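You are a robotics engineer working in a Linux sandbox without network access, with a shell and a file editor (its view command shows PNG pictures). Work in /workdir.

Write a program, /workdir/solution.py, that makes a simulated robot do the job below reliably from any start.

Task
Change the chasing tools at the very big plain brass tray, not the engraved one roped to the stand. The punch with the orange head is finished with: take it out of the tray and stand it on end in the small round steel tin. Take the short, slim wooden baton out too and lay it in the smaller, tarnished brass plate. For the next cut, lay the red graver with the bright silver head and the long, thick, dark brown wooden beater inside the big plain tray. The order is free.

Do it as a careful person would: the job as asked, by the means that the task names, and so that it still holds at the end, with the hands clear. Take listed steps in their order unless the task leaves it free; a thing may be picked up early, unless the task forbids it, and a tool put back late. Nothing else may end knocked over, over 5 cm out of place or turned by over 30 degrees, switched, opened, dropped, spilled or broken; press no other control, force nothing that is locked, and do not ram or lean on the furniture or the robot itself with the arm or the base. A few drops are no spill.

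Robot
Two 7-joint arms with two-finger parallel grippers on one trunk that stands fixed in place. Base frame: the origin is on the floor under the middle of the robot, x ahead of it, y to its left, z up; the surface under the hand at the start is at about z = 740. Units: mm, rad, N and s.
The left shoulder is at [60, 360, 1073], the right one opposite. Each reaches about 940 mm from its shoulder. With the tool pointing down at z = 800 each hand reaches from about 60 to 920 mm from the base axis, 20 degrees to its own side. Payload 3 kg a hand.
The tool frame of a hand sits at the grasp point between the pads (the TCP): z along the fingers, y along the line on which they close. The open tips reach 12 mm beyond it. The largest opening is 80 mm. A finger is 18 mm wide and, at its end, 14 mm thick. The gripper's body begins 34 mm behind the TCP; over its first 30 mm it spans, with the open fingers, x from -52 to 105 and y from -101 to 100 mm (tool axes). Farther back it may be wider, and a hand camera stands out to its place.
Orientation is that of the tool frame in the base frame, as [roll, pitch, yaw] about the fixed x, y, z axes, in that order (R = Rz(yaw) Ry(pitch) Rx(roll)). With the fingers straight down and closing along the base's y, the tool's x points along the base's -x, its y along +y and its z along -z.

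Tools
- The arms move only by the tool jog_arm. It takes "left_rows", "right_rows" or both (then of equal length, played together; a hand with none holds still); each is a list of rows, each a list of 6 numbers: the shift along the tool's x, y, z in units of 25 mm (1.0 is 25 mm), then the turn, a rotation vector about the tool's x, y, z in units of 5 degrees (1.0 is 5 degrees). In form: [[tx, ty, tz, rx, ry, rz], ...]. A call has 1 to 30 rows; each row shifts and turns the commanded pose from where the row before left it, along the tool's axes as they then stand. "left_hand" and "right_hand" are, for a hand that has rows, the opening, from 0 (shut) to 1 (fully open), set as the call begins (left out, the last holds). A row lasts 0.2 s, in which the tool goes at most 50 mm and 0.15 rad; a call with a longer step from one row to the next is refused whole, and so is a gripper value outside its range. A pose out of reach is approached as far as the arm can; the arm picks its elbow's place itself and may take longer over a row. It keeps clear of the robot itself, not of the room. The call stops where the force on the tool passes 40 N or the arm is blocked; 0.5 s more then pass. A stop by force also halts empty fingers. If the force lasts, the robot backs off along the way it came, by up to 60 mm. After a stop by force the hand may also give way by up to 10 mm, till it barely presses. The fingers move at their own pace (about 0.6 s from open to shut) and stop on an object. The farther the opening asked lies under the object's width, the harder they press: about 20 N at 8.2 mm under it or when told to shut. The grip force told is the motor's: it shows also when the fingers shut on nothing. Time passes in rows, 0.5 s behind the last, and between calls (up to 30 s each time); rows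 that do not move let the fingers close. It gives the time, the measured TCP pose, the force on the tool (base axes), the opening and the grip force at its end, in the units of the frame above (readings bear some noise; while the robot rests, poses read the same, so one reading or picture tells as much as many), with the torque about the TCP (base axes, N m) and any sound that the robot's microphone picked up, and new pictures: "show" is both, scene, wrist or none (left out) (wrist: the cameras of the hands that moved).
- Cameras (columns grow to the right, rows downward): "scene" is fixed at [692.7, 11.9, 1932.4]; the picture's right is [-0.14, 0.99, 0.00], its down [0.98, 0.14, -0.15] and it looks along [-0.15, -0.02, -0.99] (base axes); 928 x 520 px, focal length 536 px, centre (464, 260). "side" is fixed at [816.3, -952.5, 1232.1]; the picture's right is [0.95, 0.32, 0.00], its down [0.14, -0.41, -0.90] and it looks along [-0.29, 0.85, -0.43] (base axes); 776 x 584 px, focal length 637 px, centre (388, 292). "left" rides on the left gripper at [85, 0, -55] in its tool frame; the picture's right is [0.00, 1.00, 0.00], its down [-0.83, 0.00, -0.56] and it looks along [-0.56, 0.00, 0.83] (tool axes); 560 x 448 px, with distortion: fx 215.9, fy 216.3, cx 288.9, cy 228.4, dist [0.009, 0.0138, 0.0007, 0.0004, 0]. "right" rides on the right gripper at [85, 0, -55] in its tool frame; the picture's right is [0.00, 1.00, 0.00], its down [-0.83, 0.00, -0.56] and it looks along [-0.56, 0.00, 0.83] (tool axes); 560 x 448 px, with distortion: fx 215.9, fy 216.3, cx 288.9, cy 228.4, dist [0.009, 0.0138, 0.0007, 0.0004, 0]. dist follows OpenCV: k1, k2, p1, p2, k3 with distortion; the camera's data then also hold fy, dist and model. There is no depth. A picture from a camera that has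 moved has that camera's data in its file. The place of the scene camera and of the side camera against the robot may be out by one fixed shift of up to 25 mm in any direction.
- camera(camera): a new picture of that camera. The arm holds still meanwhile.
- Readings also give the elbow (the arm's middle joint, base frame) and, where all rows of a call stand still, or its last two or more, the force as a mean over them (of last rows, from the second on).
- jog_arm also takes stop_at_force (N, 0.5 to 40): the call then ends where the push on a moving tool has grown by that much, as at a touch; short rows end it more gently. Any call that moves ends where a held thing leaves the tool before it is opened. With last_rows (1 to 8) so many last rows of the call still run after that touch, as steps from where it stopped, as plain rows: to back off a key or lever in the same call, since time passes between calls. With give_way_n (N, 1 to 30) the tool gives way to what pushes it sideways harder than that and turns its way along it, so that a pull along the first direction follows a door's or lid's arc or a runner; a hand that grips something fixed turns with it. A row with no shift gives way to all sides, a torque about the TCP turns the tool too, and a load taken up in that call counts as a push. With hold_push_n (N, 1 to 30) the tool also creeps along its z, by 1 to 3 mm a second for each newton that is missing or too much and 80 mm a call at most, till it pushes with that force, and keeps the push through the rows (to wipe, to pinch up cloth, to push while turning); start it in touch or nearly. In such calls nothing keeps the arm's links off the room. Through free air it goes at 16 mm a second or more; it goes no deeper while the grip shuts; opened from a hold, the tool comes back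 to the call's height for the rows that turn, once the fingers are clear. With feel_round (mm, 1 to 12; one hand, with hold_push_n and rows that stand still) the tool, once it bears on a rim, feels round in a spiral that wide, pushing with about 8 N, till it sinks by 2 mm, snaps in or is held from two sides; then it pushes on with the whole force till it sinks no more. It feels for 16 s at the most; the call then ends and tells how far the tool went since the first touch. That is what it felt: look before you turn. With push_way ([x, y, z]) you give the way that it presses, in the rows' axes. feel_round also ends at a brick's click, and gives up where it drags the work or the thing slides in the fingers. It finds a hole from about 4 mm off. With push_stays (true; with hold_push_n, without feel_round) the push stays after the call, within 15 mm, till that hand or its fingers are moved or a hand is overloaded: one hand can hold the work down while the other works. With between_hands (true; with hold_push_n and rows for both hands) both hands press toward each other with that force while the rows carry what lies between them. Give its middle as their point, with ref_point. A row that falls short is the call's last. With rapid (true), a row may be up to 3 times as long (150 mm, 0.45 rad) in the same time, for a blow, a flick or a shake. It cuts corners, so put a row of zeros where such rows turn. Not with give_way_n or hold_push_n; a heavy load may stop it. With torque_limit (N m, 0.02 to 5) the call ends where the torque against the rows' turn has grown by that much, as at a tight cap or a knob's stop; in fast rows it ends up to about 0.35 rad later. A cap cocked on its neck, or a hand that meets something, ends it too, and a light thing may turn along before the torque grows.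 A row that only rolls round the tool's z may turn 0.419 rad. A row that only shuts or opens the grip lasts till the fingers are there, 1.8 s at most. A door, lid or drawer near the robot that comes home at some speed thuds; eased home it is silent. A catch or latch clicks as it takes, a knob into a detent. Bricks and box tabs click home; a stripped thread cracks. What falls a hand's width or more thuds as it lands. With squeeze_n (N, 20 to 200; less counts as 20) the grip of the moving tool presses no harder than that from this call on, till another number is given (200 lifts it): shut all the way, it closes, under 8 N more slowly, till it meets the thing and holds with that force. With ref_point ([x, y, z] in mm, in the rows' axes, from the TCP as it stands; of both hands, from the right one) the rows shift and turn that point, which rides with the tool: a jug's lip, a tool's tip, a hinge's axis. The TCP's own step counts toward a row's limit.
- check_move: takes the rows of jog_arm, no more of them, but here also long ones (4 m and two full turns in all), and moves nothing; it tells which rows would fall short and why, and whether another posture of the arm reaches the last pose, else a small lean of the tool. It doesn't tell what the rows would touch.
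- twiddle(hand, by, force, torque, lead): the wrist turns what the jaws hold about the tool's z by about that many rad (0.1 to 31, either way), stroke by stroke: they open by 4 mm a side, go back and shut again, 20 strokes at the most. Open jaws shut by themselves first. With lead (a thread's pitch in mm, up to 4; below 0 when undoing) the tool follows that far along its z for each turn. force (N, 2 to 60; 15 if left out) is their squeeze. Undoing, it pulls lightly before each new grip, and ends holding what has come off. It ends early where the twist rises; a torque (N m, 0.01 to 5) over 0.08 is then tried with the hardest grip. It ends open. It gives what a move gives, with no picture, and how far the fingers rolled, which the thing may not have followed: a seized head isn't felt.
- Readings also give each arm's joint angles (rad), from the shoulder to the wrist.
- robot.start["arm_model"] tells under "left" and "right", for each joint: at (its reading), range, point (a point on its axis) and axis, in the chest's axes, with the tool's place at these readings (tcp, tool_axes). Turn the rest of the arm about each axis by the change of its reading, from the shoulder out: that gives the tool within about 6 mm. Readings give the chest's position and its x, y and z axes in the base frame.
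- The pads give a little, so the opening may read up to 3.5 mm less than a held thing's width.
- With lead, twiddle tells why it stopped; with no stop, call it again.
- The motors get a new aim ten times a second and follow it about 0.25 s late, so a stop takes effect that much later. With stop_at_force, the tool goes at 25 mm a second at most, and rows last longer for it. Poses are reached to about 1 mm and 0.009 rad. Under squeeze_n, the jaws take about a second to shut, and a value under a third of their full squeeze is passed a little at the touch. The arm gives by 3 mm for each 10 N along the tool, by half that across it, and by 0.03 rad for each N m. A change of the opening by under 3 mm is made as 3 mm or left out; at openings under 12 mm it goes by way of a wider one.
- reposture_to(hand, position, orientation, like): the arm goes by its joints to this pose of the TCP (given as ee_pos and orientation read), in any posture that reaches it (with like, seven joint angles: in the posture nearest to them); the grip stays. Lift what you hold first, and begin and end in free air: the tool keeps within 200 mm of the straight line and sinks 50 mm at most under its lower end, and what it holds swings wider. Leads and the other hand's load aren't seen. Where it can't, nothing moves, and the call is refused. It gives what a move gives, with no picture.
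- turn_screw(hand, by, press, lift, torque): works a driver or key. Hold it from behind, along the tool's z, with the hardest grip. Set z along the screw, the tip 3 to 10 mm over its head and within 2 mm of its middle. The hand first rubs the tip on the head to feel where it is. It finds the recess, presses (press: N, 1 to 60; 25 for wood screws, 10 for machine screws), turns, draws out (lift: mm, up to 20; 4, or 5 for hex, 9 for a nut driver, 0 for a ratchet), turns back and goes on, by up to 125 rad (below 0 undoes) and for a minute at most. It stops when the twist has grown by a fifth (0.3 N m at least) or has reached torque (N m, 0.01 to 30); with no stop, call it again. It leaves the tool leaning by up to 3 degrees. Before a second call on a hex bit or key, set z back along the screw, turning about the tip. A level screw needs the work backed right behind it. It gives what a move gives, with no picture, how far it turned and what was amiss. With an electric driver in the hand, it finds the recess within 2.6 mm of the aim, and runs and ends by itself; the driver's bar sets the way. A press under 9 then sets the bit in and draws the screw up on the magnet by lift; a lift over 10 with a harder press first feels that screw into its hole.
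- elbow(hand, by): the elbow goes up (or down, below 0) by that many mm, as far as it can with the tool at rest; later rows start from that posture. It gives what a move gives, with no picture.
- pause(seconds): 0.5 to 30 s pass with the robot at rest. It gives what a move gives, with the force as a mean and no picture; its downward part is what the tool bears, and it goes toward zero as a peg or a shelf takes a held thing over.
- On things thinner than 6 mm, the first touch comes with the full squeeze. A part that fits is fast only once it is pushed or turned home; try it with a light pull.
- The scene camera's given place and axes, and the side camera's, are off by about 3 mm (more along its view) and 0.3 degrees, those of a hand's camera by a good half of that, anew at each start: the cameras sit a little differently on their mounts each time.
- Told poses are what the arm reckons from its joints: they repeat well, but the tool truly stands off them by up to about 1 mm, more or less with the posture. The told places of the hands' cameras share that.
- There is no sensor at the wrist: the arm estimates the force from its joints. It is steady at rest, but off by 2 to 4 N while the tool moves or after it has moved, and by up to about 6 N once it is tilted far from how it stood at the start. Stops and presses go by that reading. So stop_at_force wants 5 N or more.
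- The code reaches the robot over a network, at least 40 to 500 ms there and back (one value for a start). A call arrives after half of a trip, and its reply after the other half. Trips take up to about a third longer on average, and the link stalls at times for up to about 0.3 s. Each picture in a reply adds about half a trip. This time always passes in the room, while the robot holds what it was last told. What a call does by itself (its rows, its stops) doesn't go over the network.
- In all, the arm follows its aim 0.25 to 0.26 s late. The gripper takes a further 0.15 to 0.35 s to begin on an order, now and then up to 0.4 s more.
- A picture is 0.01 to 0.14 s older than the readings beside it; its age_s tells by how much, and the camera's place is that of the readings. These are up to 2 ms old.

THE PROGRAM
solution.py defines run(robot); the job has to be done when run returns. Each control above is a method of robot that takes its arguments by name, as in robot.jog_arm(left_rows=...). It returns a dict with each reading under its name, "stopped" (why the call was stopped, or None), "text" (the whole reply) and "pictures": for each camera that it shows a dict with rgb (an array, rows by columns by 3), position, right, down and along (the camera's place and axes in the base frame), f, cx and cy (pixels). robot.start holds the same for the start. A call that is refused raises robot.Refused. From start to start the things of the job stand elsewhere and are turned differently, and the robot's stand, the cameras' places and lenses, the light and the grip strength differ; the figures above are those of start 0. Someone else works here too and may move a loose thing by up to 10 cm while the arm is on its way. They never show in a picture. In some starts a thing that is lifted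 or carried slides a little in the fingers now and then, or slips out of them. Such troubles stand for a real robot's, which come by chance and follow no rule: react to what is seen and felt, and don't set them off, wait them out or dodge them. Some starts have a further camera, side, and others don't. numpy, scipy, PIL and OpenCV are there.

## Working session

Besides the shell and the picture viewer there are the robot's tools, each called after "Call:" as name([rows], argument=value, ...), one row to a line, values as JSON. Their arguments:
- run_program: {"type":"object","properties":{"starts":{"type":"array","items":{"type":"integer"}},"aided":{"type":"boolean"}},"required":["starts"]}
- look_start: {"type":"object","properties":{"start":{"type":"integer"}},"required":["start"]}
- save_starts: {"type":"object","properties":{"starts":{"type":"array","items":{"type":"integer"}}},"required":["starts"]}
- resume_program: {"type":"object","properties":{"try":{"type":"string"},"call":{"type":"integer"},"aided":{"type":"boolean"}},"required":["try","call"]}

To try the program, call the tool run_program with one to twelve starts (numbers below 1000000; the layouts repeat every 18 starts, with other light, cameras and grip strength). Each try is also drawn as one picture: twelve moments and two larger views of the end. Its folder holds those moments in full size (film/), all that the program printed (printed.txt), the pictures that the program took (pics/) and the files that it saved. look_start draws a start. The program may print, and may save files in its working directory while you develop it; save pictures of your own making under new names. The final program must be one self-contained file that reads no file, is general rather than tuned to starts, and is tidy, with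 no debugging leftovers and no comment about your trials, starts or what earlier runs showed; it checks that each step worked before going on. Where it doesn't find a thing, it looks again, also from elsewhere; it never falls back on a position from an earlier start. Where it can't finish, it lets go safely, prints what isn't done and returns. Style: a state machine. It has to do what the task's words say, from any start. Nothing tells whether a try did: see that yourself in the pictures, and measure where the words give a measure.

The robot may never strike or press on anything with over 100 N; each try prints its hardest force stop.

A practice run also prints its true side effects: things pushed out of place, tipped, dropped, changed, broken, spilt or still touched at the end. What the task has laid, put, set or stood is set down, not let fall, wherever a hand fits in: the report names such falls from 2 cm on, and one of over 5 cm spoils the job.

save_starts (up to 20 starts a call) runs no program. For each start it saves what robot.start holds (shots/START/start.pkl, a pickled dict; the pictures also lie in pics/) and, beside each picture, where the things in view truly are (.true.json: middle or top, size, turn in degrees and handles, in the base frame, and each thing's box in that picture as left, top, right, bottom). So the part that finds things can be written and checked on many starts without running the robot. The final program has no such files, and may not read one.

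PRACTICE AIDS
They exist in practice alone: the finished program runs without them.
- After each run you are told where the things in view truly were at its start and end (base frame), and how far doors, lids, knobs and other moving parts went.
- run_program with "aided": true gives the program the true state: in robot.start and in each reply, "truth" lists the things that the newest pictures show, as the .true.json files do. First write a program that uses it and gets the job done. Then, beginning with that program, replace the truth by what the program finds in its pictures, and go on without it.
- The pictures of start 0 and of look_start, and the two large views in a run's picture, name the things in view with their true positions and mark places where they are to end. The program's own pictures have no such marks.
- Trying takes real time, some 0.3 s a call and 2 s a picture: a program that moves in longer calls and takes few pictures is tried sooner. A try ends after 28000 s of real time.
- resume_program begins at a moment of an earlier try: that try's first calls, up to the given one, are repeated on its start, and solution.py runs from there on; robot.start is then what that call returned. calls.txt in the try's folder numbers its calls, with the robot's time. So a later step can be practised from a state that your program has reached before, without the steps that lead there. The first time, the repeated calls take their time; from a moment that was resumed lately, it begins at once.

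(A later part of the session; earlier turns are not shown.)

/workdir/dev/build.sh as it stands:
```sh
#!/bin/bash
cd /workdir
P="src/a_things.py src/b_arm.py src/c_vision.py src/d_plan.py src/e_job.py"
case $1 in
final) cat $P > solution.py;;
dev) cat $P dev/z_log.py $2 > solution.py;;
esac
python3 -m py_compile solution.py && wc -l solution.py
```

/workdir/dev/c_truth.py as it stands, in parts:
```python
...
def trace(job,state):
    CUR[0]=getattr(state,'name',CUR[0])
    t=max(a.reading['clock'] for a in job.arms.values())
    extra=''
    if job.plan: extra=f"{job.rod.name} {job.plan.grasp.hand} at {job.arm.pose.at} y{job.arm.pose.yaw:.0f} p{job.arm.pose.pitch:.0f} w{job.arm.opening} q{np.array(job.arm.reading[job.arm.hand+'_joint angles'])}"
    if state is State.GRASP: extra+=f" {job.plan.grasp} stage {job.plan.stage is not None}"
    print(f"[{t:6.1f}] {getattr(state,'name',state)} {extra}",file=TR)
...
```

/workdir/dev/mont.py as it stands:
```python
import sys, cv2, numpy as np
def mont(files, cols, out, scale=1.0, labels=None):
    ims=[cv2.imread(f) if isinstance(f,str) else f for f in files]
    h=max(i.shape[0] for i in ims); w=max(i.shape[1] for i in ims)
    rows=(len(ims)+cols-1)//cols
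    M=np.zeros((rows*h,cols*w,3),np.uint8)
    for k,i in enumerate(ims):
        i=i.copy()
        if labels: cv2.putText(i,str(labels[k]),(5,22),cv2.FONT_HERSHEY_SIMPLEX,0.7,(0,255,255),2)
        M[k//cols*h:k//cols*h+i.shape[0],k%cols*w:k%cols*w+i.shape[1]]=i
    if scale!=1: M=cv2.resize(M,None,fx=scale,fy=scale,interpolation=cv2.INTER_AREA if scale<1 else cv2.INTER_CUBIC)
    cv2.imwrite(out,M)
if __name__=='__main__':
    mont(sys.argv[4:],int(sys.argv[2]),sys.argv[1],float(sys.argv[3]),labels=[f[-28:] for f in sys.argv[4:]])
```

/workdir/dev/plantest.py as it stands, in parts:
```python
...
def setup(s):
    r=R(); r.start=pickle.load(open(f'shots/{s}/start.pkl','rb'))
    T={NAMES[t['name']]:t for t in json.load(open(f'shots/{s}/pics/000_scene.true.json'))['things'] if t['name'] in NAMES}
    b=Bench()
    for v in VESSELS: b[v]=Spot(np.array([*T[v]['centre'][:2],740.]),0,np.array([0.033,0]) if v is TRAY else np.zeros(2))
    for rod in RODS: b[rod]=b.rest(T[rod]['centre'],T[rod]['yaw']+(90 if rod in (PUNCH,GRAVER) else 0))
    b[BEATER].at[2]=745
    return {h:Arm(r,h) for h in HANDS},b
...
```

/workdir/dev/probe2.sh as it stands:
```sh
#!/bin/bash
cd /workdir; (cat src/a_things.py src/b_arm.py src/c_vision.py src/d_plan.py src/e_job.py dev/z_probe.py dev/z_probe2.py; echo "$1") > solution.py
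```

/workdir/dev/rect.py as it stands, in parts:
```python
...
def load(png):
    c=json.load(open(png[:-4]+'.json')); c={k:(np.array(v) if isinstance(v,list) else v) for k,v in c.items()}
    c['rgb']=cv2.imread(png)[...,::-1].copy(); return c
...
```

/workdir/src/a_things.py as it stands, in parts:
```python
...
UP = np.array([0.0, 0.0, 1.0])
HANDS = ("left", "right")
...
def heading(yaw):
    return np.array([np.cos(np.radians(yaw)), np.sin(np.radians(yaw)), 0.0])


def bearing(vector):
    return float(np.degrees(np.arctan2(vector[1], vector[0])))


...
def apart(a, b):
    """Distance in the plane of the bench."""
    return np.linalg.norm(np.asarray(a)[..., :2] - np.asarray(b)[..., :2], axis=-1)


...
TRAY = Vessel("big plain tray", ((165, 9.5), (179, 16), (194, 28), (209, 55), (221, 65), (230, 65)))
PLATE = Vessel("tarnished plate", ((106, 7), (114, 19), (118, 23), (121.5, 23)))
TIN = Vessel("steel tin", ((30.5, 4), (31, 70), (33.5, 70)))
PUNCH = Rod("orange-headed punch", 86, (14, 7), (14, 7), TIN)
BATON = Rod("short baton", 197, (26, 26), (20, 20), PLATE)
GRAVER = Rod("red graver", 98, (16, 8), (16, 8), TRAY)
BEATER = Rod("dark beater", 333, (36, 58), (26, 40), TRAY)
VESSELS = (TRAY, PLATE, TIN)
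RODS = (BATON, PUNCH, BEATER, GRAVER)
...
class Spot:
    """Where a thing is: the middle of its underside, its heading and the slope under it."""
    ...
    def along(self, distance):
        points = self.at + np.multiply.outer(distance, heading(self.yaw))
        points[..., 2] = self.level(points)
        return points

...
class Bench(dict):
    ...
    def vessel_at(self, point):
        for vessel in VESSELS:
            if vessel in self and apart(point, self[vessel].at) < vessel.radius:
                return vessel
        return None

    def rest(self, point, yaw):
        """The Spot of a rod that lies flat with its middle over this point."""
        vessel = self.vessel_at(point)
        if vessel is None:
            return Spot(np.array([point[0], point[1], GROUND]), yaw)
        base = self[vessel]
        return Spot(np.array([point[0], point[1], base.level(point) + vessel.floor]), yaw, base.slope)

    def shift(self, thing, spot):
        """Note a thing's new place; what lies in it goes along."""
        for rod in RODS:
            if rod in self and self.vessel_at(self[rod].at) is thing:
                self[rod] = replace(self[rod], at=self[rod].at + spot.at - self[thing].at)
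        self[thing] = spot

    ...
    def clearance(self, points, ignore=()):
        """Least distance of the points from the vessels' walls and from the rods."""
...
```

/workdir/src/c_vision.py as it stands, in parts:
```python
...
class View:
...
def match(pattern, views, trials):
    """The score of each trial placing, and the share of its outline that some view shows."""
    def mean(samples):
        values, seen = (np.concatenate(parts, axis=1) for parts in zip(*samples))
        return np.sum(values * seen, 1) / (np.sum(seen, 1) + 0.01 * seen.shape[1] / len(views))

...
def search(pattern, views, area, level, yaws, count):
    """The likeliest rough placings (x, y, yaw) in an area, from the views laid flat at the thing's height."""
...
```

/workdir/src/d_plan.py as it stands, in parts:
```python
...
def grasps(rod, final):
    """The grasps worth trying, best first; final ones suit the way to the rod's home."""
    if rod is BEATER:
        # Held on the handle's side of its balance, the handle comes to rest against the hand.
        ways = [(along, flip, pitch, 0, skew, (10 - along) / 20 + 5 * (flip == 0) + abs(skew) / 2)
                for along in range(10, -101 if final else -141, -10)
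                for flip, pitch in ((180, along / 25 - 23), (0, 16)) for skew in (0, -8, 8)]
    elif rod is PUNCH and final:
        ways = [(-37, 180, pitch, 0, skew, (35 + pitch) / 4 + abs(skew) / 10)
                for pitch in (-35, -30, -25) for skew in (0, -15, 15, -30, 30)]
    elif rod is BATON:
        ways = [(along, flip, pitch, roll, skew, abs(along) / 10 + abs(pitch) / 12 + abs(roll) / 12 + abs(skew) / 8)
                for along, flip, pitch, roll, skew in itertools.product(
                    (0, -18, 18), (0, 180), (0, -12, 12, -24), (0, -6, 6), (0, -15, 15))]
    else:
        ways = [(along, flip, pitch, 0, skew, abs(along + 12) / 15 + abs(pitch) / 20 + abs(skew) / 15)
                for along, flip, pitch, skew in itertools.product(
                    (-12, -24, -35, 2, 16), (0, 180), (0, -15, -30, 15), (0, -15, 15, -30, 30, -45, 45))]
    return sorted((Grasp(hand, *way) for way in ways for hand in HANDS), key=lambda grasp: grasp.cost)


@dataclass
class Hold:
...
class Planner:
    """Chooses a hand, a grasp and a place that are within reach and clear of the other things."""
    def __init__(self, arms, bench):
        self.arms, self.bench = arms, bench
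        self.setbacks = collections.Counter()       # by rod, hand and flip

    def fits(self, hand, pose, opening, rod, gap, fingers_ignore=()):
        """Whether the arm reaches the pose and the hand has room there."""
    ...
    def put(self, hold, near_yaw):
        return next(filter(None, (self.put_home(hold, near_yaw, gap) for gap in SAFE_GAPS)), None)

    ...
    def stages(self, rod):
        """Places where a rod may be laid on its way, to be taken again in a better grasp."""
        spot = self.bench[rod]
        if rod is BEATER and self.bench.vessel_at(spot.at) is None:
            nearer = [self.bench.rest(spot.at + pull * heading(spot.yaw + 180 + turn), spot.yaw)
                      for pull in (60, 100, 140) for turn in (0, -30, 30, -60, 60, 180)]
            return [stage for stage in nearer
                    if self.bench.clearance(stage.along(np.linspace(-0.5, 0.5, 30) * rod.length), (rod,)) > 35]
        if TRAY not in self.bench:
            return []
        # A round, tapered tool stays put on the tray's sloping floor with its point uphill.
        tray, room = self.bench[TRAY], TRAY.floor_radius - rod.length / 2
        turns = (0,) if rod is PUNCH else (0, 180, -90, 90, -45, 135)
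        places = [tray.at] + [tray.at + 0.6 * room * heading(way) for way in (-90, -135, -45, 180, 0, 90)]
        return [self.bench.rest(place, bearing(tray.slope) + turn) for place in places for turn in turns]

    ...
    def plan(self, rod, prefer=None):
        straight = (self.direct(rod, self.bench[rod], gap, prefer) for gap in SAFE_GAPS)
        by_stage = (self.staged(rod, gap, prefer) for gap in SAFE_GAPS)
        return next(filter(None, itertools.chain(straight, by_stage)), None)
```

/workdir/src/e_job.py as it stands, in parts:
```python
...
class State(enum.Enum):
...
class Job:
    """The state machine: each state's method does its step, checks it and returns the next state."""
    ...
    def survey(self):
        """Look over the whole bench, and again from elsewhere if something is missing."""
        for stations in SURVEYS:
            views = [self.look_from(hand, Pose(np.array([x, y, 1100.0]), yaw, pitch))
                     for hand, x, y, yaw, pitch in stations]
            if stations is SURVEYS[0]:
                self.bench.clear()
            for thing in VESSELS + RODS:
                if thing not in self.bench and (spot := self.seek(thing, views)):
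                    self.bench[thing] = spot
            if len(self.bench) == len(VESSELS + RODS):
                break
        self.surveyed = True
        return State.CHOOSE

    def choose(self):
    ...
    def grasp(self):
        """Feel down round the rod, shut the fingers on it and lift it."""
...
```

View /workdir/runs/063_start33166/film.png

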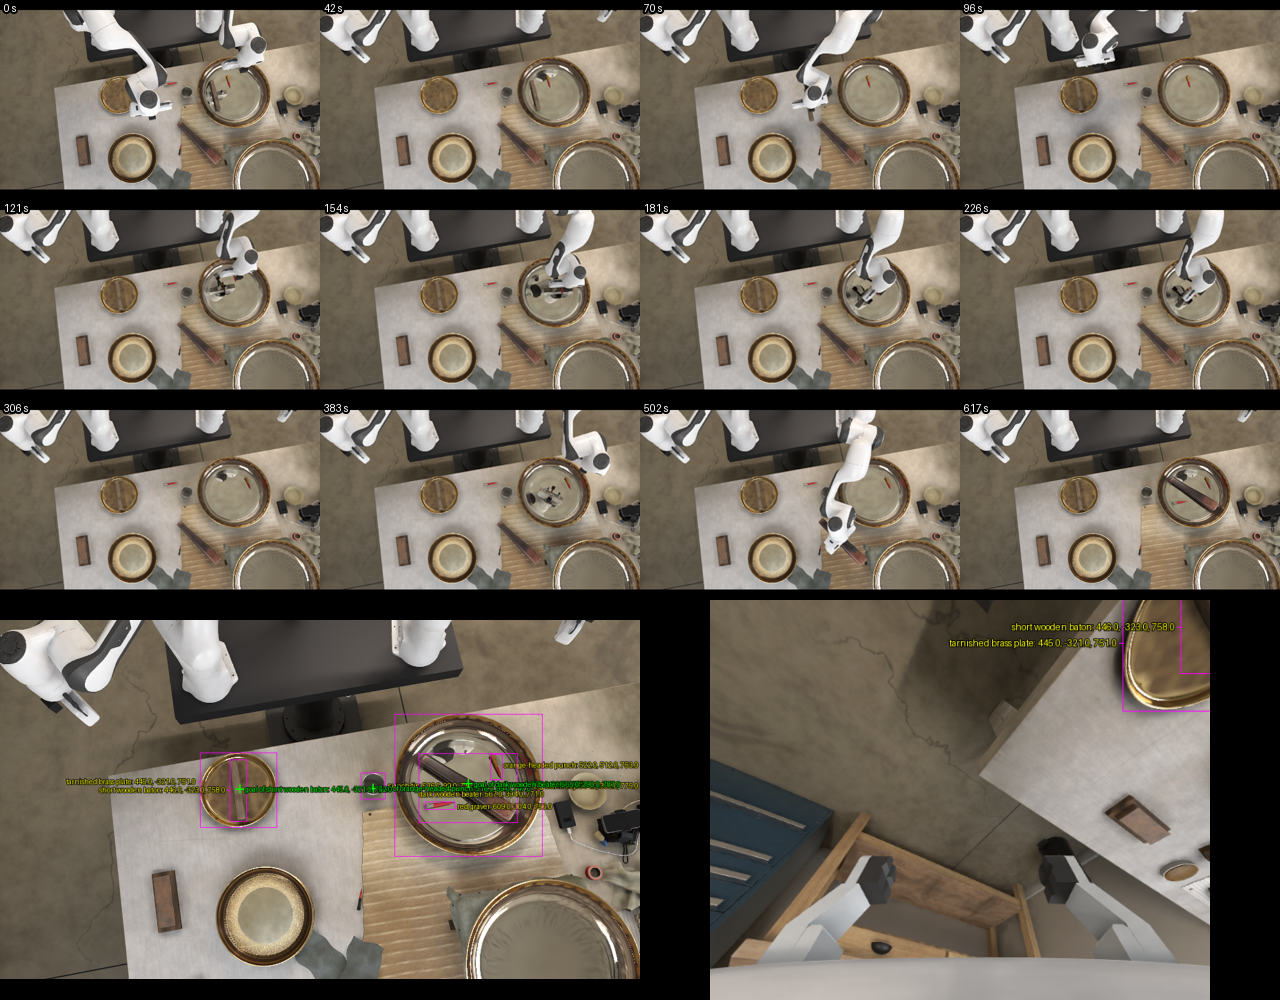

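```bash
cd /workdir; grep camera runs/063_start33166/calls.txt | tr '\n' ';'; echo; python3 - <<'E'
import json,glob,numpy as np
for f in sorted(glob.glob('runs/063_start33166/pics/*.json')):
    j=json.load(open(f)); print(f.split('/')[-1][:-5],np.round(j['position']).astype(int),np.round(j['along'],2),end=' | ')
E
```

```text
5 7.9 s camera;7 10.3 s camera;10 17.1 s camera;12 20.0 s camera;16 47.3 s camera;18 50.3 s camera;28 74.3 s camera;37 92.5 s camera;41 100.7 s camera;43 103.9 s camera;59 139.4 s camera;63 145.8 s camera;65 148.7 s camera;81 183.2 s camera;85 189.8 s camera;87 192.8 s camera;103 227.8 s camera;107 236.3 s camera;109 239.2 s camera;122 265.8 s camera;124 268.9 s camera;127 276.4 s camera;129 279.9 s camera;133 310.9 s camera;135 316.3 s camera;139 328.1 s camera;141 331.2 s camera;144 338.7 s camera;146 341.6 s camera;150 368.4 s camera;152 374.6 s camera;156 385.6 s camera;158 388.1 s camera;161 394.8 s camera;163 398.3 s camera;167 425.7 s camera;169 431.4 s camera;173 442.4 s camera;175 445.6 s camera;178 453.2 s camera;180 455.9 s camera;184 483.1 s camera;186 485.6 s camera;196 510.4 s camera;205 527.0 s camera;209 533.8 s camera;211 537.0 s camera;220 557.6 s camera;229 574.7 s camera;232 580.4 s camera;234 582.8 s camera;237 589.7 s camera;239 593.2 s camera;
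000_left [ 387  368 1077] [ 0.56  0.   -0.83] | 000_right [ 550 -138 1141] [ 0.56 -0.   -0.83] | 000_scene [ 835 -135 2306] [-0.2   0.04 -0.98] | 000_side [1568  111 1304] [-0.9  -0.07 -0.42] | 006_left [ 372  380 1176] [ 0.33  0.   -0.94] | 008_left [ 481  140 1164] [ 0.49  0.   -0.87] | 012_right [ 372 -340 1175] [ 0.33 -0.   -0.94] | 015_right [ 520  -80 1162] [ 0.49 -0.   -0.87] | 020_left [ 478  344 1011] [ 0.56 -0.08 -0.82] | 023_left [475 283 938] [ 0.56 -0.08 -0.82] | 036_left [ 360 -324  942] [ 0.56 -0.01 -0.83] | 048_left [ 361 -325  996] [ 0.56 -0.01 -0.83] | 053_left [ 389  327 1007] [ 0.56  0.   -0.83] | 056_left [389 387 896] [ 0.56  0.   -0.83] | 077_left [486 332 995] [ 0.45  0.34 -0.82] | 082_left [ 442  414 1009] [ 0.56 -0.08 -0.83] | 084_left [448 474 899] [ 0.56 -0.07 -0.83] | 104_left [487 332 996] [ 0.45  0.33 -0.83] | 108_left [ 444  403 1009] [ 0.56 -0.05 -0.83] | 111_left [447 462 898] [ 0.56 -0.04 -0.82] | 130_left [486 331 996] [ 0.45  0.34 -0.83] | 134_left [ 496  436 1050] [ 0.01  0.01 -1.  ] | 137_left [548 410 939] [ 0.01  0.01 -1.  ] | 151_left [ 372  380 1176] [ 0.33  0.   -0.94] | 154_left [ 480  141 1164] [ 0.49  0.   -0.87] | 157_right [ 372 -341 1175] [ 0.33  0.   -0.94] | 159_right [ 520  -81 1162] [ 0.49 -0.   -0.87] | 164_left [ 429  467 1048] [ 0.07 -0.02 -1.  ] | 166_left [447 535 938] [ 0.06 -0.04 -1.  ] | 171_left [ 373  380 1177] [ 0.33 -0.   -0.95] | 173_left [ 480  141 1164] [ 0.48  0.   -0.87] | 176_right [ 373 -341 1175] [ 0.33  0.   -0.94] | 178_right [ 521  -80 1162] [ 0.48 -0.   -0.87] | 184_left [ 430  468 1047] [ 0.07 -0.03 -1.  ] | 186_left [448 535 937] [ 0.06 -0.05 -1.  ] | 191_left [ 372  379 1177] [ 0.33  0.   -0.95] | 193_left [ 481  140 1164] [ 0.49 -0.   -0.87] | 196_right [ 373 -341 1175] [ 0.33  0.   -0.94]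 | 198_right [ 521  -82 1162] [ 0.49 -0.   -0.87] | 203_left [ 430  465 1048] [ 0.07 -0.03 -1.  ] | 205_left [447 534 937] [ 0.06 -0.05 -1.  ] | 209_left [ 372  380 1176] [ 0.33 -0.   -0.94] | 212_left [ 481  141 1163] [ 0.49  0.   -0.87] | 215_right [ 372 -341 1175] [ 0.33  0.   -0.94] | 217_right [ 521  -81 1162] [ 0.48  0.   -0.88] | 222_left [ 850  200 1034] [-0.17 -0.11 -0.98] | 224_left [871 140 974] [-0.17 -0.11 -0.98] | 235_left [613 438 972] [-0.14 -0.14 -0.98] | 244_left [ 613  438 1024] [-0.14 -0.14 -0.98] | 249_left [ 373   94 1003] [-0.01 -0.56 -0.83] | 251_left [429  93 893] [-0.   -0.56 -0.83] | 261_left [614 377 937] [ 0.   -0.56 -0.83] | 270_left [614 378 996] [-0.   -0.56 -0.83] | 273_left [ 372  379 1176] [ 0.33  0.   -0.94] | 275_left [ 480  140 1164] [ 0.49 -0.   -0.87] | 279_right [ 373 -341 1175] [ 0.33  0.   -0.95] | 281_right [ 521  -81 1162] [ 0.49 -0.   -0.87] | 
```

```bash
cd /workdir; cat dev/moved.py | head -30; python3 - <<'E'
import glob,re,numpy as np
S=[]
for f in sorted(glob.glob('runs/0[2-4]*/trace.txt')):
    m=re.search(r'slope \[\s*(-?[\d.]+)\s+(-?[\d.]+)\s*\]',open(f).read())
    if m: S.append((float(m[1]),float(m[2])))
S=np.array(S); print(len(S),S.mean(0),S.std(0)); print(np.sort(np.round(np.degrees(np.arctan2(S[:,1],S[:,0])))))
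E
python3 dev/moved.py 2>&1 | tail -30 | cut -c1-200
```

```text
import sys,glob,re,numpy as np
for d in sorted(glob.glob('runs/'+sys.argv[1])):
    try: L=open(d+'/trace.txt').read().splitlines()
    except: continue
    last={}; out=[]
    for l in L:
        m=re.match(r'\s+(\w+)\s+(ok |LOW) sc ([\d.]+) sh ([\d.]+) oth ([\d.]+) at \[\s*([-\d.]+)\s+([-\d.]+)',l)
        if m:
            n=m[1]; p=np.array([float(m[6]),float(m[7])])
            if m[2]=='LOW': out.append(f'LOW {n} {m[3]} in {st}'); continue
            if n in last and np.linalg.norm(p-last[n])>12: out.append(f'{n} {last[n]}->{p} in {st}')
            last[n]=p
        m=re.match(r'\[\s*[\d.]+\] (\w+) (.*)',l)
        if m:
            st=m[1]
            if st=='CARRY':
                for n in ('baton','punch','beater','graver'):
                    if n in m[2]: last.pop(n,None)
        if '!!' in l: out.append(l.strip()[:110])
        m=re.search(r'hold slide ([-\d.]+) lean ([\d.]+)',l)
        if m and (abs(float(m[1]))>3 or abs(float(m[2])-10)>6): out.append(m[0])
    print(d[5:],sum('SURVEY' in l for l in L),out)
30 [1.88 0.13] [0.92642683 1.22451351]
[-65. -49. -38. -35. -25. -20. -20. -18. -16. -15. -15. -15.  -8.  -7.
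  -6.  -5.  -4.   4.   6.  14.  24.  30.  31.  34.  35.  35.  41.  50.
  58.  63.]
Traceback (most recent call last):
  File "/workdir/dev/moved.py", line 2, in <module>
    for d in sorted(glob.glob('runs/'+sys.argv[1])):
                                      ~~~~~~~~^^^
IndexError: list index out of range
```

```bash
cd /workdir; python3 dev/moved.py '0[1-4]*' 2>&1 | grep -v "\[\]$" | cut -c1-260 | tail -42; ls runs/*/trace.txt | wc -l
```

```text
014_start100 8 ["!! Trouble('the punch sits badly in the fingers')", "!! Trouble('the punch sits badly in the fingers')", "!! Trouble('the punch sits badly in the fingers')", "!! Trouble('the punch sits badly in the fingers')", "!! Trouble('the punch sits badl
014_start102 7 ["!! Trouble('the punch sits badly in the fingers')", "!! Trouble('the punch sits badly in the fingers')", "!! Trouble('the punch sits badly in the fingers')", "!! Trouble('the punch sits badly in the fingers')", "!! Trouble('the punch sits badl
015_start100 3 ["!! Trouble('the steel tin is not where it was')"]
015_start101 2 ['hold slide 3.1 lean 8.6']
015_start102 4 ['beater [826.5 -41.4]->[849.6 -21.4] in APPROACH', 'beater [849.6 -21.4]->[825.7 -40.1] in APPROACH', 'LOW beater 0.83 in APPROACH', 'beater [824.2 -41.6]->[847.2 -22.7] in APPROACH', 'beater [847.2 -22.7]->[824.5 -40.1] in APPROACH', 'beater [
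015_start103 2 ['tray [573.6 299.6]->[563.8 291.4] in SURVEY']
016_start215 4 ['LOW beater 0.87 in APPROACH', 'LOW beater 0.84 in APPROACH']
016_start226 2 ['plate [ 442.9 -326.4]->[ 454.  -319.7] in CONFIRM', 'plate [ 454.  -319.7]->[ 443.6 -328.9] in APPROACH']
016_start239 2 ['beater [777.2  59.3]->[789.2  66. ] in APPROACH']
017_start250003 2 ['plate [ 386.4 -340.9]->[ 398.7 -348.6] in AIM', 'plate [ 401.9 -337.1]->[ 388.7 -347.2] in APPROACH']
017_start731245 3 ["!! Trouble('right hand: stopped in row 19 (right hand): the held thing left the tool; the commanded pose is no"]
020_start654159 3 ['LOW beater 0.82 in CONFIRM']
020_start724985 2 ['tray [564.1 250.9]->[561.3 235.3] in SURVEY']
020_start776845 2 ['hold slide -3.4 lean 0.7']
020_start834820 2 ['LOW punch 1.00 in SURVEY', 'LOW punch 0.87 in SURVEY', 'LOW beater 0.86 in SURVEY', 'LOW punch 0.96 in SURVEY', 'LOW punch 0.83 in SURVEY']
020_start968127 2 ['hold slide -2.2 lean 2.9']
025_start376951 2 ['tray [565.5 289.5]->[581.3 293.9] in AIM', 'tray [581.3 293.9]->[566.3 293.4] in AIM']
025_start776845 2 ['tray [512.2 239.6]->[526.1 235.4] in AIM', 'tray [526.1 235.4]->[515.8 241.6] in AIM']
025_start778820 9 ["!! Trouble('left hand fell short of its goal')", "!! Trouble('left hand fell short of its goal')", "!! Trouble('left hand fell short of its goal')", "!! Trouble('right hand fell short of its goal')", "!! Trouble('right hand fell short of it
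026_start301 6 ["!! Trouble('right hand: the held thing left the tool')", "!! Trouble('right hand: the held thing left the tool')", 'hold slide -1.4 lean 24.8', "!! Trouble('right hand: the held thing left the tool')", "!! Refused('it found no way there; nothi
026_start302 7 ["!! Trouble('left hand: the held thing left the tool')", 'LOW tin 0.43 in CONFIRM', 'tin [551.5 -17.6]->[560.7  50.7] in SURVEY', "!! Trouble('right hand: the held thing left the tool')", 'hold slide 7.9 lean 12.7', "!! Trouble('left hand: the 
026_start303 5 ["!! Trouble('left hand: the held thing left the tool')", 'LOW baton 0.96 in SURVEY', 'LOW baton 0.85 in SURVEY', 'LOW baton 0.97 in APPROACH', 'plate [ 423.2 -270.4]->[ 414.2 -260.4] in AIM', 'plate [ 414.2 -260.4]->[ 429.4 -263.5] in CONFIRM',
026_start778820 6 ["!! Trouble('left hand: the held thing left the tool')", 'plate [ 512.9 -262.5]->[ 503.5 -271.8] in APPROACH', "!! Trouble('right hand: the held thing left the tool')", 'LOW punch 0.89 in SURVEY', 'LOW punch 0.85 in SURVEY', 'LOW punch 0.80 
027_start311 2 ['LOW plate 0.81 in AIM']
027_start312 2 ['LOW tray 0.84 in AIM']
027_start320 2 ['plate [ 516.  -265.4]->[ 503.1 -266.8] in APPROACH']
044_start360010 2 ['tray [563.6 390.4]->[578.  395.9] in AIM', 'LOW tin 0.99 in CONFIRM']
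044_start376951 2 ['hold slide 0.7 lean 2.6']
044_start405 2 ['plate [ 479.2 -416.1]->[ 488.8 -407.6] in CONFIRM', 'tray [563.1 338.6]->[576.9 344.3] in AIM', 'tray [576.9 344.3]->[564.1 341.5] in AIM']
044_start855015 2 ['tray [562.9 342.4]->[577.5 343.2] in AIM']
70
```

```bash
cd /workdir; python3 - <<'E'
import glob,re,json,numpy as np
N={'orange-headed punch':'punch','punch tin':'tin','short wooden baton':'baton','tarnished brass plate':'plate','red graver':'graver','big blank tray':'tray','dark wooden beater':'beater'}
n=0
for f in sorted(glob.glob('runs/0[1-4]*/trace.txt')):
    s=int(re.search(r'start(\d+)',f)[1]); txt=open(f).read()
    if not txt.startswith('[   0.0] SURVEY'): continue
    n+=1
    T={N[t['name']]:np.array(t['centre'][:2]) for t in json.load(open(f'shots/{s%18}/pics/000_scene.true.json'))['things'] if t['name'] in N}
    out=[]; done=set()
    for l in txt.splitlines():
        m=re.match(r'\[\s*[\d.]+\] (\w+) (.*)',l)
        if m:
            st=m[1]
            if st=='GRASP': done|={k for k in T if k in m[2]}
        m=re.match(r'\s+(\w+)\s+ok  sc ([\d.]+) sh ([\d.]+) oth ([\d.]+) at \[\s*([-\d.]+)\s+([-\d.]+)',l)
        if m and m[1] in T and m[1] not in done:
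            d=np.array([float(m[5]),float(m[6])])-T[m[1]]
            if np.linalg.norm(d)>22: out.append((m[1],st,np.round(d).tolist())); done.add(m[1])
    if out: print(f,out)
print(n)
E
```

```text
runs/015_start102/trace.txt [('beater', 'APPROACH', [24.0, 18.0])]
runs/026_start302/trace.txt [('tin', 'SURVEY', [9.0, 68.0])]
runs/026_start778820/trace.txt [('tin', 'APPROACH', [52.0, -68.0])]
58
```

```bash
cd /workdir; cat > dev/cover.py <<'E'
import sys,time
exec(open('dev/plantest.py').read().split("if __name__")[0])
from multiprocessing import Pool
def one(a):
    s,dy=a
    arms,b=setup(s); P=Planner(arms,b); P.uphill=0.0
    b[BATON]=b.rest(b[PLATE].at,0); out=''
    for dx in range(-120,121,20):
        sp=b.rest(b[TRAY].at+[dx,dy,0],0)
        if apart(sp.along(np.array([-43,43])),b[TRAY].at).max()>162: out+='      '; continue
        b[PUNCH]=sp; p=P.plan(PUNCH)
        out+='  --  ' if p is None else f"{p.grasp.hand[0].upper() if p.stage is None else p.grasp.hand[0]}{abs(p.grasp.skew):<2d}{'r' if p.grasp.roll else ' '}  "
    return f'{dy:5d} '+out
with Pool(2) as p:
    for s in map(int,sys.argv[1:]):
        print('layout',s,' columns dx=-120..120')
        for l in p.map(one,[(s,dy) for dy in (150,135,120,105,90,45,0,-45,-90,-105,-120,-135,-150)]): print(l)
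E
time OMP_NUM_THREADS=1 python3 dev/cover.py 0 10
```

```text
layout 0  columns dx=-120..120
  150                                       --                                      
  135                           --    --    --    --    --                          
  120                     --  l30   l30   l45   l45   l45     --                    
  105               --  l15   l15   l15   l15   l30   l30   l45     --              
   90             l0    l0    l0    l0    R30   R30   R15   l0    l0                
   45       l0    R15   R15   R0    R0    R0    R0    R0    R0    R0    l0          
    0       l0    R0    R0    R0    R0    R0    R0    R0    R0    R0    R0          
  -45       l0    R15   R15   R0    R0    R0    R0    R0    R0    R0    R0          
  -90             l0    l0    l0    l0    R30   R30   R15   R0    R0                
 -105               --  l15   l15   l15   l15   r15   R15   l45   r0                
 -120                     --  l30   l30   l45   l45   l45     --                    
 -135                           --    --    --    --    --                          
 -150                                       --                                      
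layout 10  columns dx=-120..120
  150                                       --                                      
  135                           --    --    --    --    --                          
  120                     --  l30   l30   l45   l45   l45     --                    
  105               --  l15   l15   l15   l15   l30   l30   l45     --              
   90             l0    l0    l0    l0    l0    l0    l0    l0    l0                
   45       l0    l0    l0    l0    l0    l0    l0    l0    l0    l0    l0          
    0       l0    l0    R30   R30   l0    l0    l0    l0    l0    l0    l0          
  -45       l0    R15   R15   R0    R0    R15   R15   R30   l0    l0    l0          
  -90             l0    l0    l0    l0    R15   R0    R0    R0    l0                
 -105               --  l15   l15   l15   l15   l30   l30   l45     --              
 -120                     --  l30   l30   l45   l45   l45     --                    
 -135                           --    --    --    --    --                          
 -150                                       --                                      
real	2m29.629s
user	4m7.809s
sys	0m0.297s
```

```bash
cd /workdir; P=runs/063_start33166/pics; python3 dev/mont.py v/a.png 3 1.0 $P/056_left.png $P/077_left.png $P/130_left.png $P/134_left.png $P/137_left.png $P/166_left.png; sed -n 103,122p runs/063_start33166/calls.txt | tr '\n' ';'
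```

```text
103 227.8 s camera;104 230.2 s jog_arm;105 234.5 s reposture_to;106 235.9 s jog_arm;107 236.3 s camera;108 238.9 s jog_arm;109 239.2 s camera;110 241.9 s jog_arm;111 244.1 s jog_arm;112 247.4 s jog_arm;113 248.6 s jog_arm;114 251.3 s jog_arm;115 252.8 s jog_arm;116 255.2 s jog_arm;117 257.1 s jog_arm;118 258.2 s reposture_to;119 260.4 s jog_arm;120 262.1 s jog_arm;121 265.4 s reposture_to;122 265.8 s camera;
```

View /workdir/v/a.png

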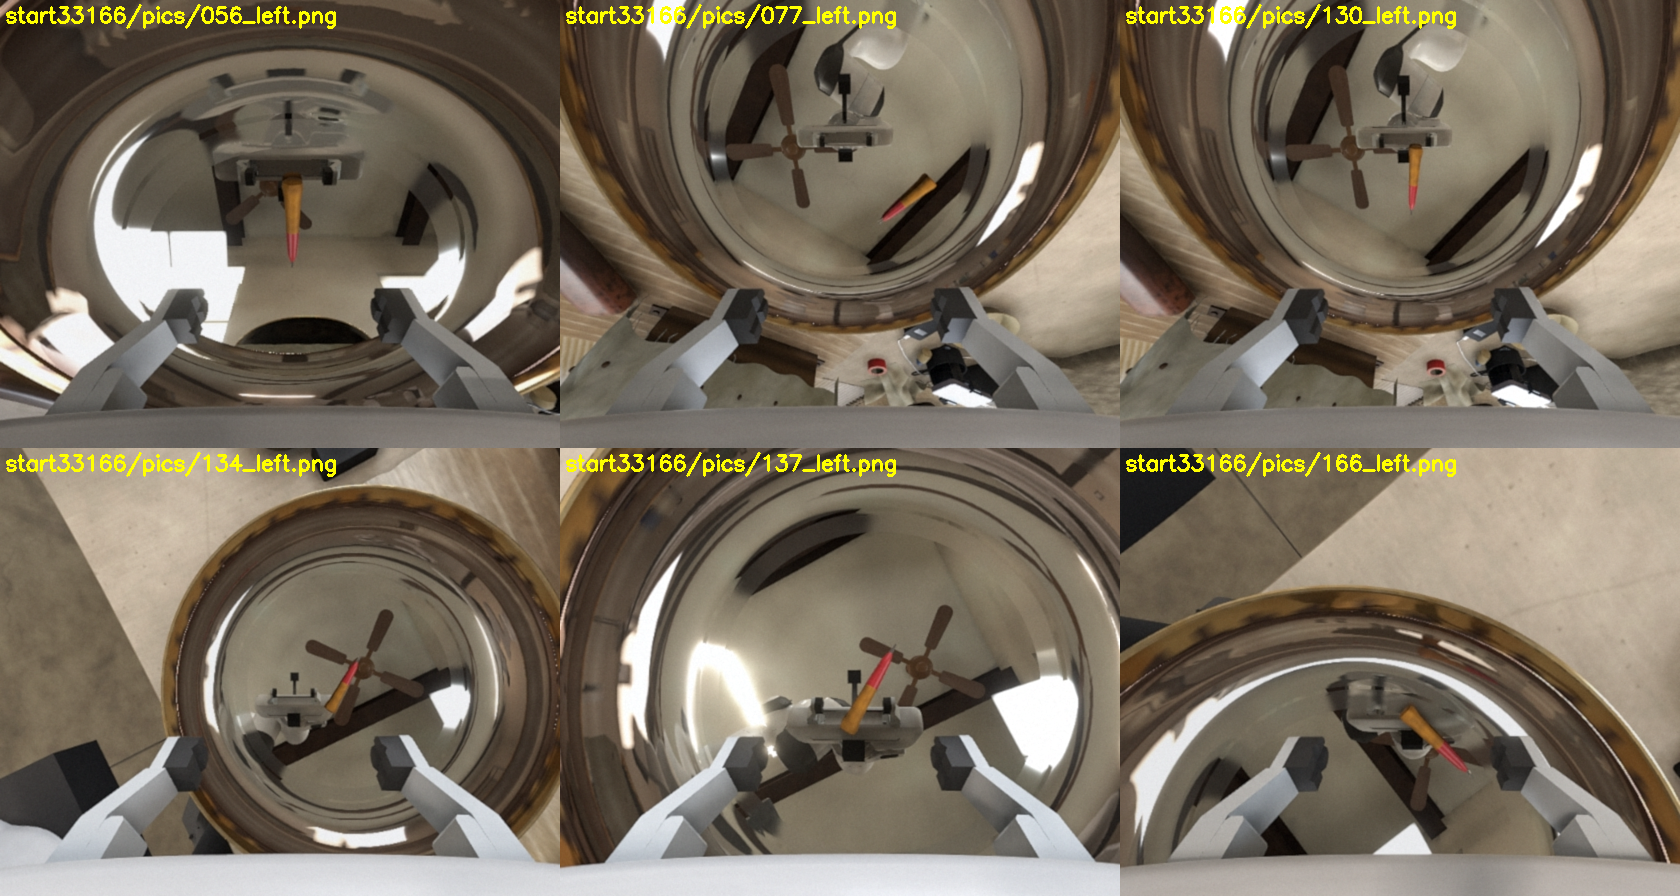

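```bash
cd /workdir; python3 - <<'E'
import glob,re,collections
C=collections.Counter()
for f in sorted(glob.glob('runs/0[1-6]*/trace.txt')):
    L=open(f).read().splitlines()
    for k,l in enumerate(L):
        m=re.search(r'GRASP \S+ (\w+) .* s(-?\d+) flip(\d+) p(-?[\d.]+) r(-?\d+) sk(-?\d+) stage (\w+)',l)
        if m and m[1] in('punch','graver'):
            nxt=next((x for x in L[k+1:] if x.startswith('[')),'')
            C[(m[1],m[2],'p'+m[4],'r'+m[5],'sk%d'%abs(int(m[6])),'stage' if m[7]=='True' else '', 'ok' if 'CARRY' in nxt else 'MISS')]+=1
for k,v in sorted(C.items()): print(v,*k)
E
cat dev/z_move.py
```

```text
8 graver -12 p-15 r0 sk0  ok
5 graver -12 p-15 r0 sk15  ok
4 graver -12 p-15 r0 sk30  ok
2 graver -12 p-30 r0 sk15  ok
17 graver -12 p0 r0 sk0  ok
3 graver -12 p0 r0 sk15  ok
5 graver -12 p0 r0 sk30  ok
2 graver -24 p-15 r0 sk0  ok
1 graver -24 p-15 r0 sk15  ok
2 graver -35 p-15 r0 sk15  ok
1 graver -35 p-30 r0 sk0  ok
1 graver -35 p0 r0 sk15  ok
1 graver 16 p15 r0 sk0  ok
1 graver 2 p-15 r0 sk15  ok
1 graver 2 p15 r0 sk15  ok
1 punch -12 p-15 r0 sk0 stage ok
7 punch -12 p0 r0 sk0 stage ok
11 punch -37 p-25 r0 sk0  ok
42 punch -37 p-30 r0 sk0  ok
1 punch -37 p-30 r0 sk15  ok
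11 punch -37 p-35 r0 sk0  ok
3 punch -37 p-35 r0 sk15  ok
1 punch -37 p-35 r0 sk30  ok

# ---- injected belief errors: before each first approach, the rod's or its home's known place is put off
import random as _random
_S={'done':set()}
_choose=Job.choose; _carry=Job.carry
def _off(job,thing):
    r=_S.setdefault('r',_random.Random(int(job.robot.start['pictures']['left']['rgb'].sum())))
    d=r.uniform(40,100)*heading(r.uniform(0,360))
    if thing in (BATON,PUNCH) and job.bench.vessel_at(job.bench[thing].at) is TRAY:
        while apart(job.bench[thing].at+d,job.bench[TRAY].at)>125: d=r.uniform(40,100)*heading(r.uniform(0,360))
    job.bench.shift(thing,replace(job.bench[thing],at=job.bench[thing].at+d)); say('   ** belief off',thing.name,d)
def choose(job):
    for rod in RODS:
        if rod in job.bench and not job.bench.is_home(rod):
            if rod not in _S['done']: _S['done'].add(rod); _off(job,rod)
            break
    return _choose(job)
def carry(job):
    if job.rod.home not in _S['done'] and not job.plan.stage:
        _S['done'].add(job.rod.home); _off(job,job.rod.home)
        job.plan.put=job.planner.put(job.hold,job.plan.put.yaw) or job.plan.put
    return _carry(job)
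Job.choose=choose; Job.carry=carry
```

```bash
cd /workdir; python3 - <<'E'
p='src/d_plan.py'; s=open(p).read()
def rep(a,b):
    global s
    assert s.count(a)==1,(s.count(a),a)
    s=s.replace(a,b)
rep("for pitch in (-35, -30, -25) for skew in (0, -15, 15, -30, 30)]","for pitch in (-35, -30, -25) for skew in (0, -15, 15)]")
rep('''                    (-12, -24, -35, 2, 16), (0, 180), (0, -15, -30, 15), (0, -15, 15, -30, 30, -45, 45))]
''','''                    (-12, -24, -35, 2, 16), (0, 180), (0, -15, -30, 15), (0, -15, 15, -30, 30, -45, 45))]
        # Beside the tray's wall the hand leans over the rim; the fingers then need the tool's thick part.
        ways += [(-24, flip, 0, roll, skew, 0.8 + abs(roll) / 5 + abs(skew) / 15)
                 for flip, roll, skew in itertools.product((0, 180), (-6, 6, -9, 9), (0, -15, 15))]
''')
rep('''        self.setbacks = collections.Counter()       # by rod, hand and flip
''','''        self.setbacks = collections.Counter()       # by rod, hand and flip
        self.repose = None                          # the heading at which the punch was found at rest in the tray
''')
rep('''        turns = (0,) if rod is PUNCH else (0, 180, -90, 90, -45, 135)
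''','''        uphill = bearing(tray.slope) if self.repose is None else self.repose
        turns = (0,) if rod is PUNCH else (0, 180, -90, 90, -45, 135)
''')
rep("self.bench.rest(place, bearing(tray.slope) + turn)","self.bench.rest(place, uphill + turn)")
open(p,'w').write(s)
p='src/e_job.py'; s=open(p).read()
rep('''                break
        self.surveyed = True
''','''                break
        punch = self.bench.get(PUNCH)
        if self.planner.repose is None and punch and self.bench.vessel_at(punch.at) is TRAY:
            self.planner.repose = punch.yaw
        self.surveyed = True
''')
open(p,'w').write(s)
E
sed -i 's/P.uphill=0.0/P.repose=0.0/; s/(150,135,120,105,90,45,0,-45,-90,-105,-120,-135,-150)/(150,135,120,105,60,0,-30,-45,-60,-75,-90,-105,-120,-135,-150)/' dev/cover.py;  time OMP_NUM_THREADS=1 python3 dev/cover.py 10
```

```text
layout 10  columns dx=-120..120
  150                                       --                                      
  135                           --  l0 r  l0 r  l0 r  l0 r                          
  120                   l0 r  l0 r  l0 r  l0 r  l0 r  l0 r  l0 r                    
  105             l0 r  l0 r  l15   l15   l0 r  l0 r  l0 r  l0 r  l0 r              
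   60       l0    l0    l0    l0    l0    l0    l0    l0    l0    l0    l0          
    0       l0    l0    l0    l0    l0    l0    l0    l0    l0    l0    l0          
  -30       l0    R15   R0    R15   R15   l0    l0    l0    l0    l0    l0          
  -45       l0    R15   R15   R0    R0    R15   R15   l0    l0    l0    l0          
  -60       l0    l0    R15   R15   R0    R0    R15   R15   l0    l0    l0          
  -75       l0    l0    l0    l0    R15   R0    R0    R15   R15   l0    l0          
  -90             l0 r  l0    l0    l0    R15   R0    R0    R0    l0                
 -105             l0 r  l0 r  l15   l15   l0 r  l0 r  l0 r  l0 r  l0 r              
 -120                   l0 r  l0 r  l0 r  l0 r  l0 r  l0 r  l0 r                    
 -135                           --  l0 r  l0 r  l0 r  l0 r                          
 -150                                       --                                      
real	0m27.484s
user	0m51.563s
sys	0m0.205s
```

```bash
cd /workdir; cat > dev/z_fresh.py <<'E'
def run(robot):
    robot.start['pictures']={h:robot.camera(camera=h)['pictures'][h] for h in HANDS}
    job=Job(robot); job.laid={BATON}; state=State.SURVEY
    while True:
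        try: state=getattr(job,state.name.lower())()
        except Trouble as e: print(state,e); state=State.RECOVER
        if state is State.APPROACH and job.rod is not PUNCH or state is State.END: return
E
bash dev/build.sh dev dev/z_fresh.py
```

```text
1441 solution.py
```

Call:
resume_program(try="063_start33166", call=129, aided=true)

```text
start 33166: the program ran to its end; ended at 449 s after 65 calls; force stops 0; side effects: none; picture: runs/064_start33166/film.png
truly, at the start (base frame, mm): orange-headed punch middle [488.0, 390.0, 751.0], turned -90.0 degrees; punch tin middle [516.0, 99.0, 775.0], turned -81.0 degrees; short wooden baton middle [560.0, 280.0, 760.0], turned 0.0 degrees; tarnished brass plate middle [445.0, -321.0, 751.0], turned -45.0 degrees; red graver middle [430.0, 21.0, 745.0], turned 0.0 degrees; big blank tray middle [564.0, 390.0, 775.0], turned -90.0 degrees; dark wooden beater middle [826.0, 111.0, 766.0], turned 35.0 degrees; black footed tray middle [846.0, -295.0, 799.0], turned 0.0 degrees; black footed tray middle [847.0, -292.0, 782.0], turned -45.0 degrees; black footed tray middle [848.0, -290.0, 765.0], turned -90.0 degrees; black-headed punch middle [852.0, -6.0, 744.0], turned 70.0 degrees
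truly, at the end (base frame, mm): orange-headed punch middle [506.0, 112.0, 786.0], turned 38.0 degrees; punch tin middle [516.0, 99.0, 775.0], turned -81.0 degrees; short wooden baton middle [446.0, -323.0, 758.0], turned 0.0 degrees; tarnished brass plate middle [445.0, -321.0, 751.0], turned -45.0 degrees; red graver middle [430.0, 21.0, 745.0], turned 0.0 degrees; big blank tray middle [564.0, 390.0, 775.0], turned -90.0 degrees; dark wooden beater middle [826.0, 111.0, 766.0], turned 35.0 degrees; black-headed punch middle [852.0, -6.0, 744.0], turned 70.0 degrees
truly, parts that move: phone clamp jaw slides from 0 (shut) to 18 (open) mm: -0.1 at the start, -0.1 to -0.1 on the way, -0.1 at the end
```

```bash
cd /workdir; grep -v "^      \(tray\|plate\|baton\|beater\|graver\|tin\)\|look " runs/064_start33166/trace.txt | cut -c1-170 | head -60
```

```text
[ 279.9] SURVEY 
      punch  ok  sc 1.20 sh 4.00 oth 0.81 at [518.4 508.1 751.6] y9 err [   4.1    3.4 -179.3]
[ 301.9] CHOOSE 
[ 301.9] APPROACH orange-headed punch left at [ 230.6  650.3 1100.3] y55 p-0 w79.8
      punch  ok  sc 1.41 sh 1.00 oth 0.83 at [520.2 509.1 751.6] y7 err [  2.2   2.6 178.9]
      punch  ok  sc 1.32 sh 1.00 oth 0.74 at [518.5 511.2 751.6] y7 err [  3.6   0.3 179.1]
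[ 340.7] GRASP orange-headed punch left at [496.7 505.9 849.1] y7 p-0 w79.8 s-24 flip0 p0 r9 sk0 stage True
      left -5.0 F [1.0, 1.7, 1.4] ff 0.0
[ 357.7] CARRY orange-headed punch left at [494.8 507.6 790. ] y7 p-0 w12.2
[ 359.7] SET_DOWN orange-headed punch left at [494.3 508.  884.4] y7 p-0 w12.2
      left 2.2 F [2.2, -0.8, -0.2] ff 26.3
[ 376.1] CONFIRM orange-headed punch left at [541.5 312.2 818.9] y9 p-0 w28.1
      moved orange-headed punch ((522.0, 512.0, 753.0), 98.0, 89) -> ((569.0, 314.0, 754.0), 98.0, 89)
      punch  ok  sc 1.34 sh 1.00 oth 0.87 at [569.4 314.6 747.8] y8 err [ -0.5  -0.5 179.8]
[ 377.8] CHOOSE 
[ 377.8] APPROACH orange-headed punch right at [ 229.9 -649.6 1100.3] y-55 p-0 w80.0
      punch  ok  sc 1.49 sh 1.00 oth 0.87 at [569.9 312.7 747.8] y8 err [  -0.7    1.4 -179.7]
      punch  ok  sc 1.46 sh 1.00 oth 0.83 at [567.2 313.5 747.8] y9 err [   1.8    0.2 -179.5]
[ 392.7] GRASP orange-headed punch right at [533.5 306.8 842.6] y188 p-25 w80.0 s-37 flip180 p-25 r0 sk0 stage False
      left -0.6 F [-0.4, -1.2, 1.1] ff 0.2
[ 406.8] CARRY orange-headed punch right at [531.6 308.5 788.2] y188 p-25 w12.8
[ 408.9] AIM orange-headed punch right at [530.8 307.8 882.4] y188 p-25 w12.8
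      moved orange-headed punch ((569.0, 314.0, 754.0), 98.0, 89) -> ((482.0, 46.0, 891.0), 38.0, 64)
      moved orange-headed punch ((482.0, 46.0, 891.0), 38.0, 64) -> ((507.0, 110.0, 913.0), 38.0, 9)
      hold slide 1.2 lean 9.1 middle [506.3 109.3 912.6] ([507.0, 110.0, 913.0], 9)
[ 416.6] SET_DOWN orange-headed punch right at [508.1 107.2 951.9] y129 p55 w12.8
      left -2.6 F [1.6, -0.8, -0.1] ff 27.4
[ 433.9] CHECK_STANCE orange-headed punch right at [523.   87.8 871.7] y129 p55 w18.9
      moved orange-headed punch ((507.0, 110.0, 913.0), 38.0, 9) -> ((506.0, 112.0, 786.0), 38.0, 16)
[ 448.5] CHOOSE 
```

```bash
cd /workdir; cat > dev/mc.py <<'E'
import sys,time
exec(open('dev/plantest.py').read().split("if __name__")[0])
from multiprocessing import Pool
def free(b,th):
    sp=b[th]
    if isinstance(th,Rod):
        pts=sp.along(np.linspace(-.5,.5,30)*th.length)+2*UP
        if th in (BATON,PUNCH) and apart(pts,b[TRAY].at).max()>160: return False
        if th in (GRAVER,BEATER) and any(apart(pts,b[v].at).min()<v.radius+max(th.widths)/2 for v in VESSELS): return False
        return b.clearance(pts,(th,TRAY))>max(th.widths)/2+3
    for o in VESSELS:
        if o is not th and apart(sp.at,b[o].at)<th.radius+o.radius+3: return False
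    for r in (GRAVER,BEATER):
        if apart(b[r].along(np.linspace(-.5,.5,30)*r.length),sp.at).min()<th.radius+max(r.widths)/2: return False
    return True
def one(seed):
    R=np.random.default_rng(seed); s=seed%18; th=(BATON,PUNCH,GRAVER,BEATER,TIN,PLATE)[seed//18%6]
    for _ in range(200):
        arms,b=setup(s); d=R.uniform(50,100)*heading(R.uniform(0,360)); turn=R.uniform(-25,25)*isinstance(th,Rod)
        b.shift(th,b.rest(b[th].at+d,b[th].yaw+turn) if isinstance(th,Rod) else replace(b[th],at=b[th].at+d))
        edge=b[TRAY].at[0]-225
        if free(b,th) and b[th].at[0]-(th.radius*0.5 if isinstance(th,Vessel) else 10)>edge: break
    else: return None
    P=Planner(arms,b); P.repose=0.0; left=list(RODS); n=0
    while left and n<10:
        for rod in left:
            p=P.plan(rod)
            if p: break
        else: break
        n+=1; g=p.grasp
        if p.stage: b[rod]=p.stage; continue
        left.remove(rod)
        if rod is PUNCH: b[rod]=Spot(b[TIN].at,on_end=True)
        else: yaw=p.put.yaw-g.flip; b[rod]=b.rest(p.put.at-g.along*heading(yaw),yaw)
    return (s,th.name.split()[-1],d[:2],round(turn),[r.name.split()[-1] for r in left],n)
with Pool(2) as p:
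    res=[r for r in p.map(one,range(int(sys.argv[1]),int(sys.argv[2])),chunksize=4) if r]
print(len(res),collections.Counter(r[5] for r in res))
for r in res:
    if r[4]: print(*r)
E
time OMP_NUM_THREADS=1 timeout 570 python3 dev/mc.py 0 324
```

```text
324 Counter({4: 273, 5: 43, 3: 8})
3 beater [-52.6  41.5] -17 ['beater'] 3
2 beater [-33.   42.3] -7 ['beater'] 3
14 beater [57.  76.5] 22 ['beater'] 3
1 tin [-75.7 -47.4] 0 ['graver'] 3
8 tin [-10.4 -53.8] 0 ['graver'] 3
4 beater [13.3 97.9] -2 ['beater'] 3
7 beater [ 3.6 75.6] -3 ['beater'] 3
13 beater [-37.2  78.9] -2 ['beater'] 3
real	1m53.055s
user	3m40.755s
sys	0m1.769s
```

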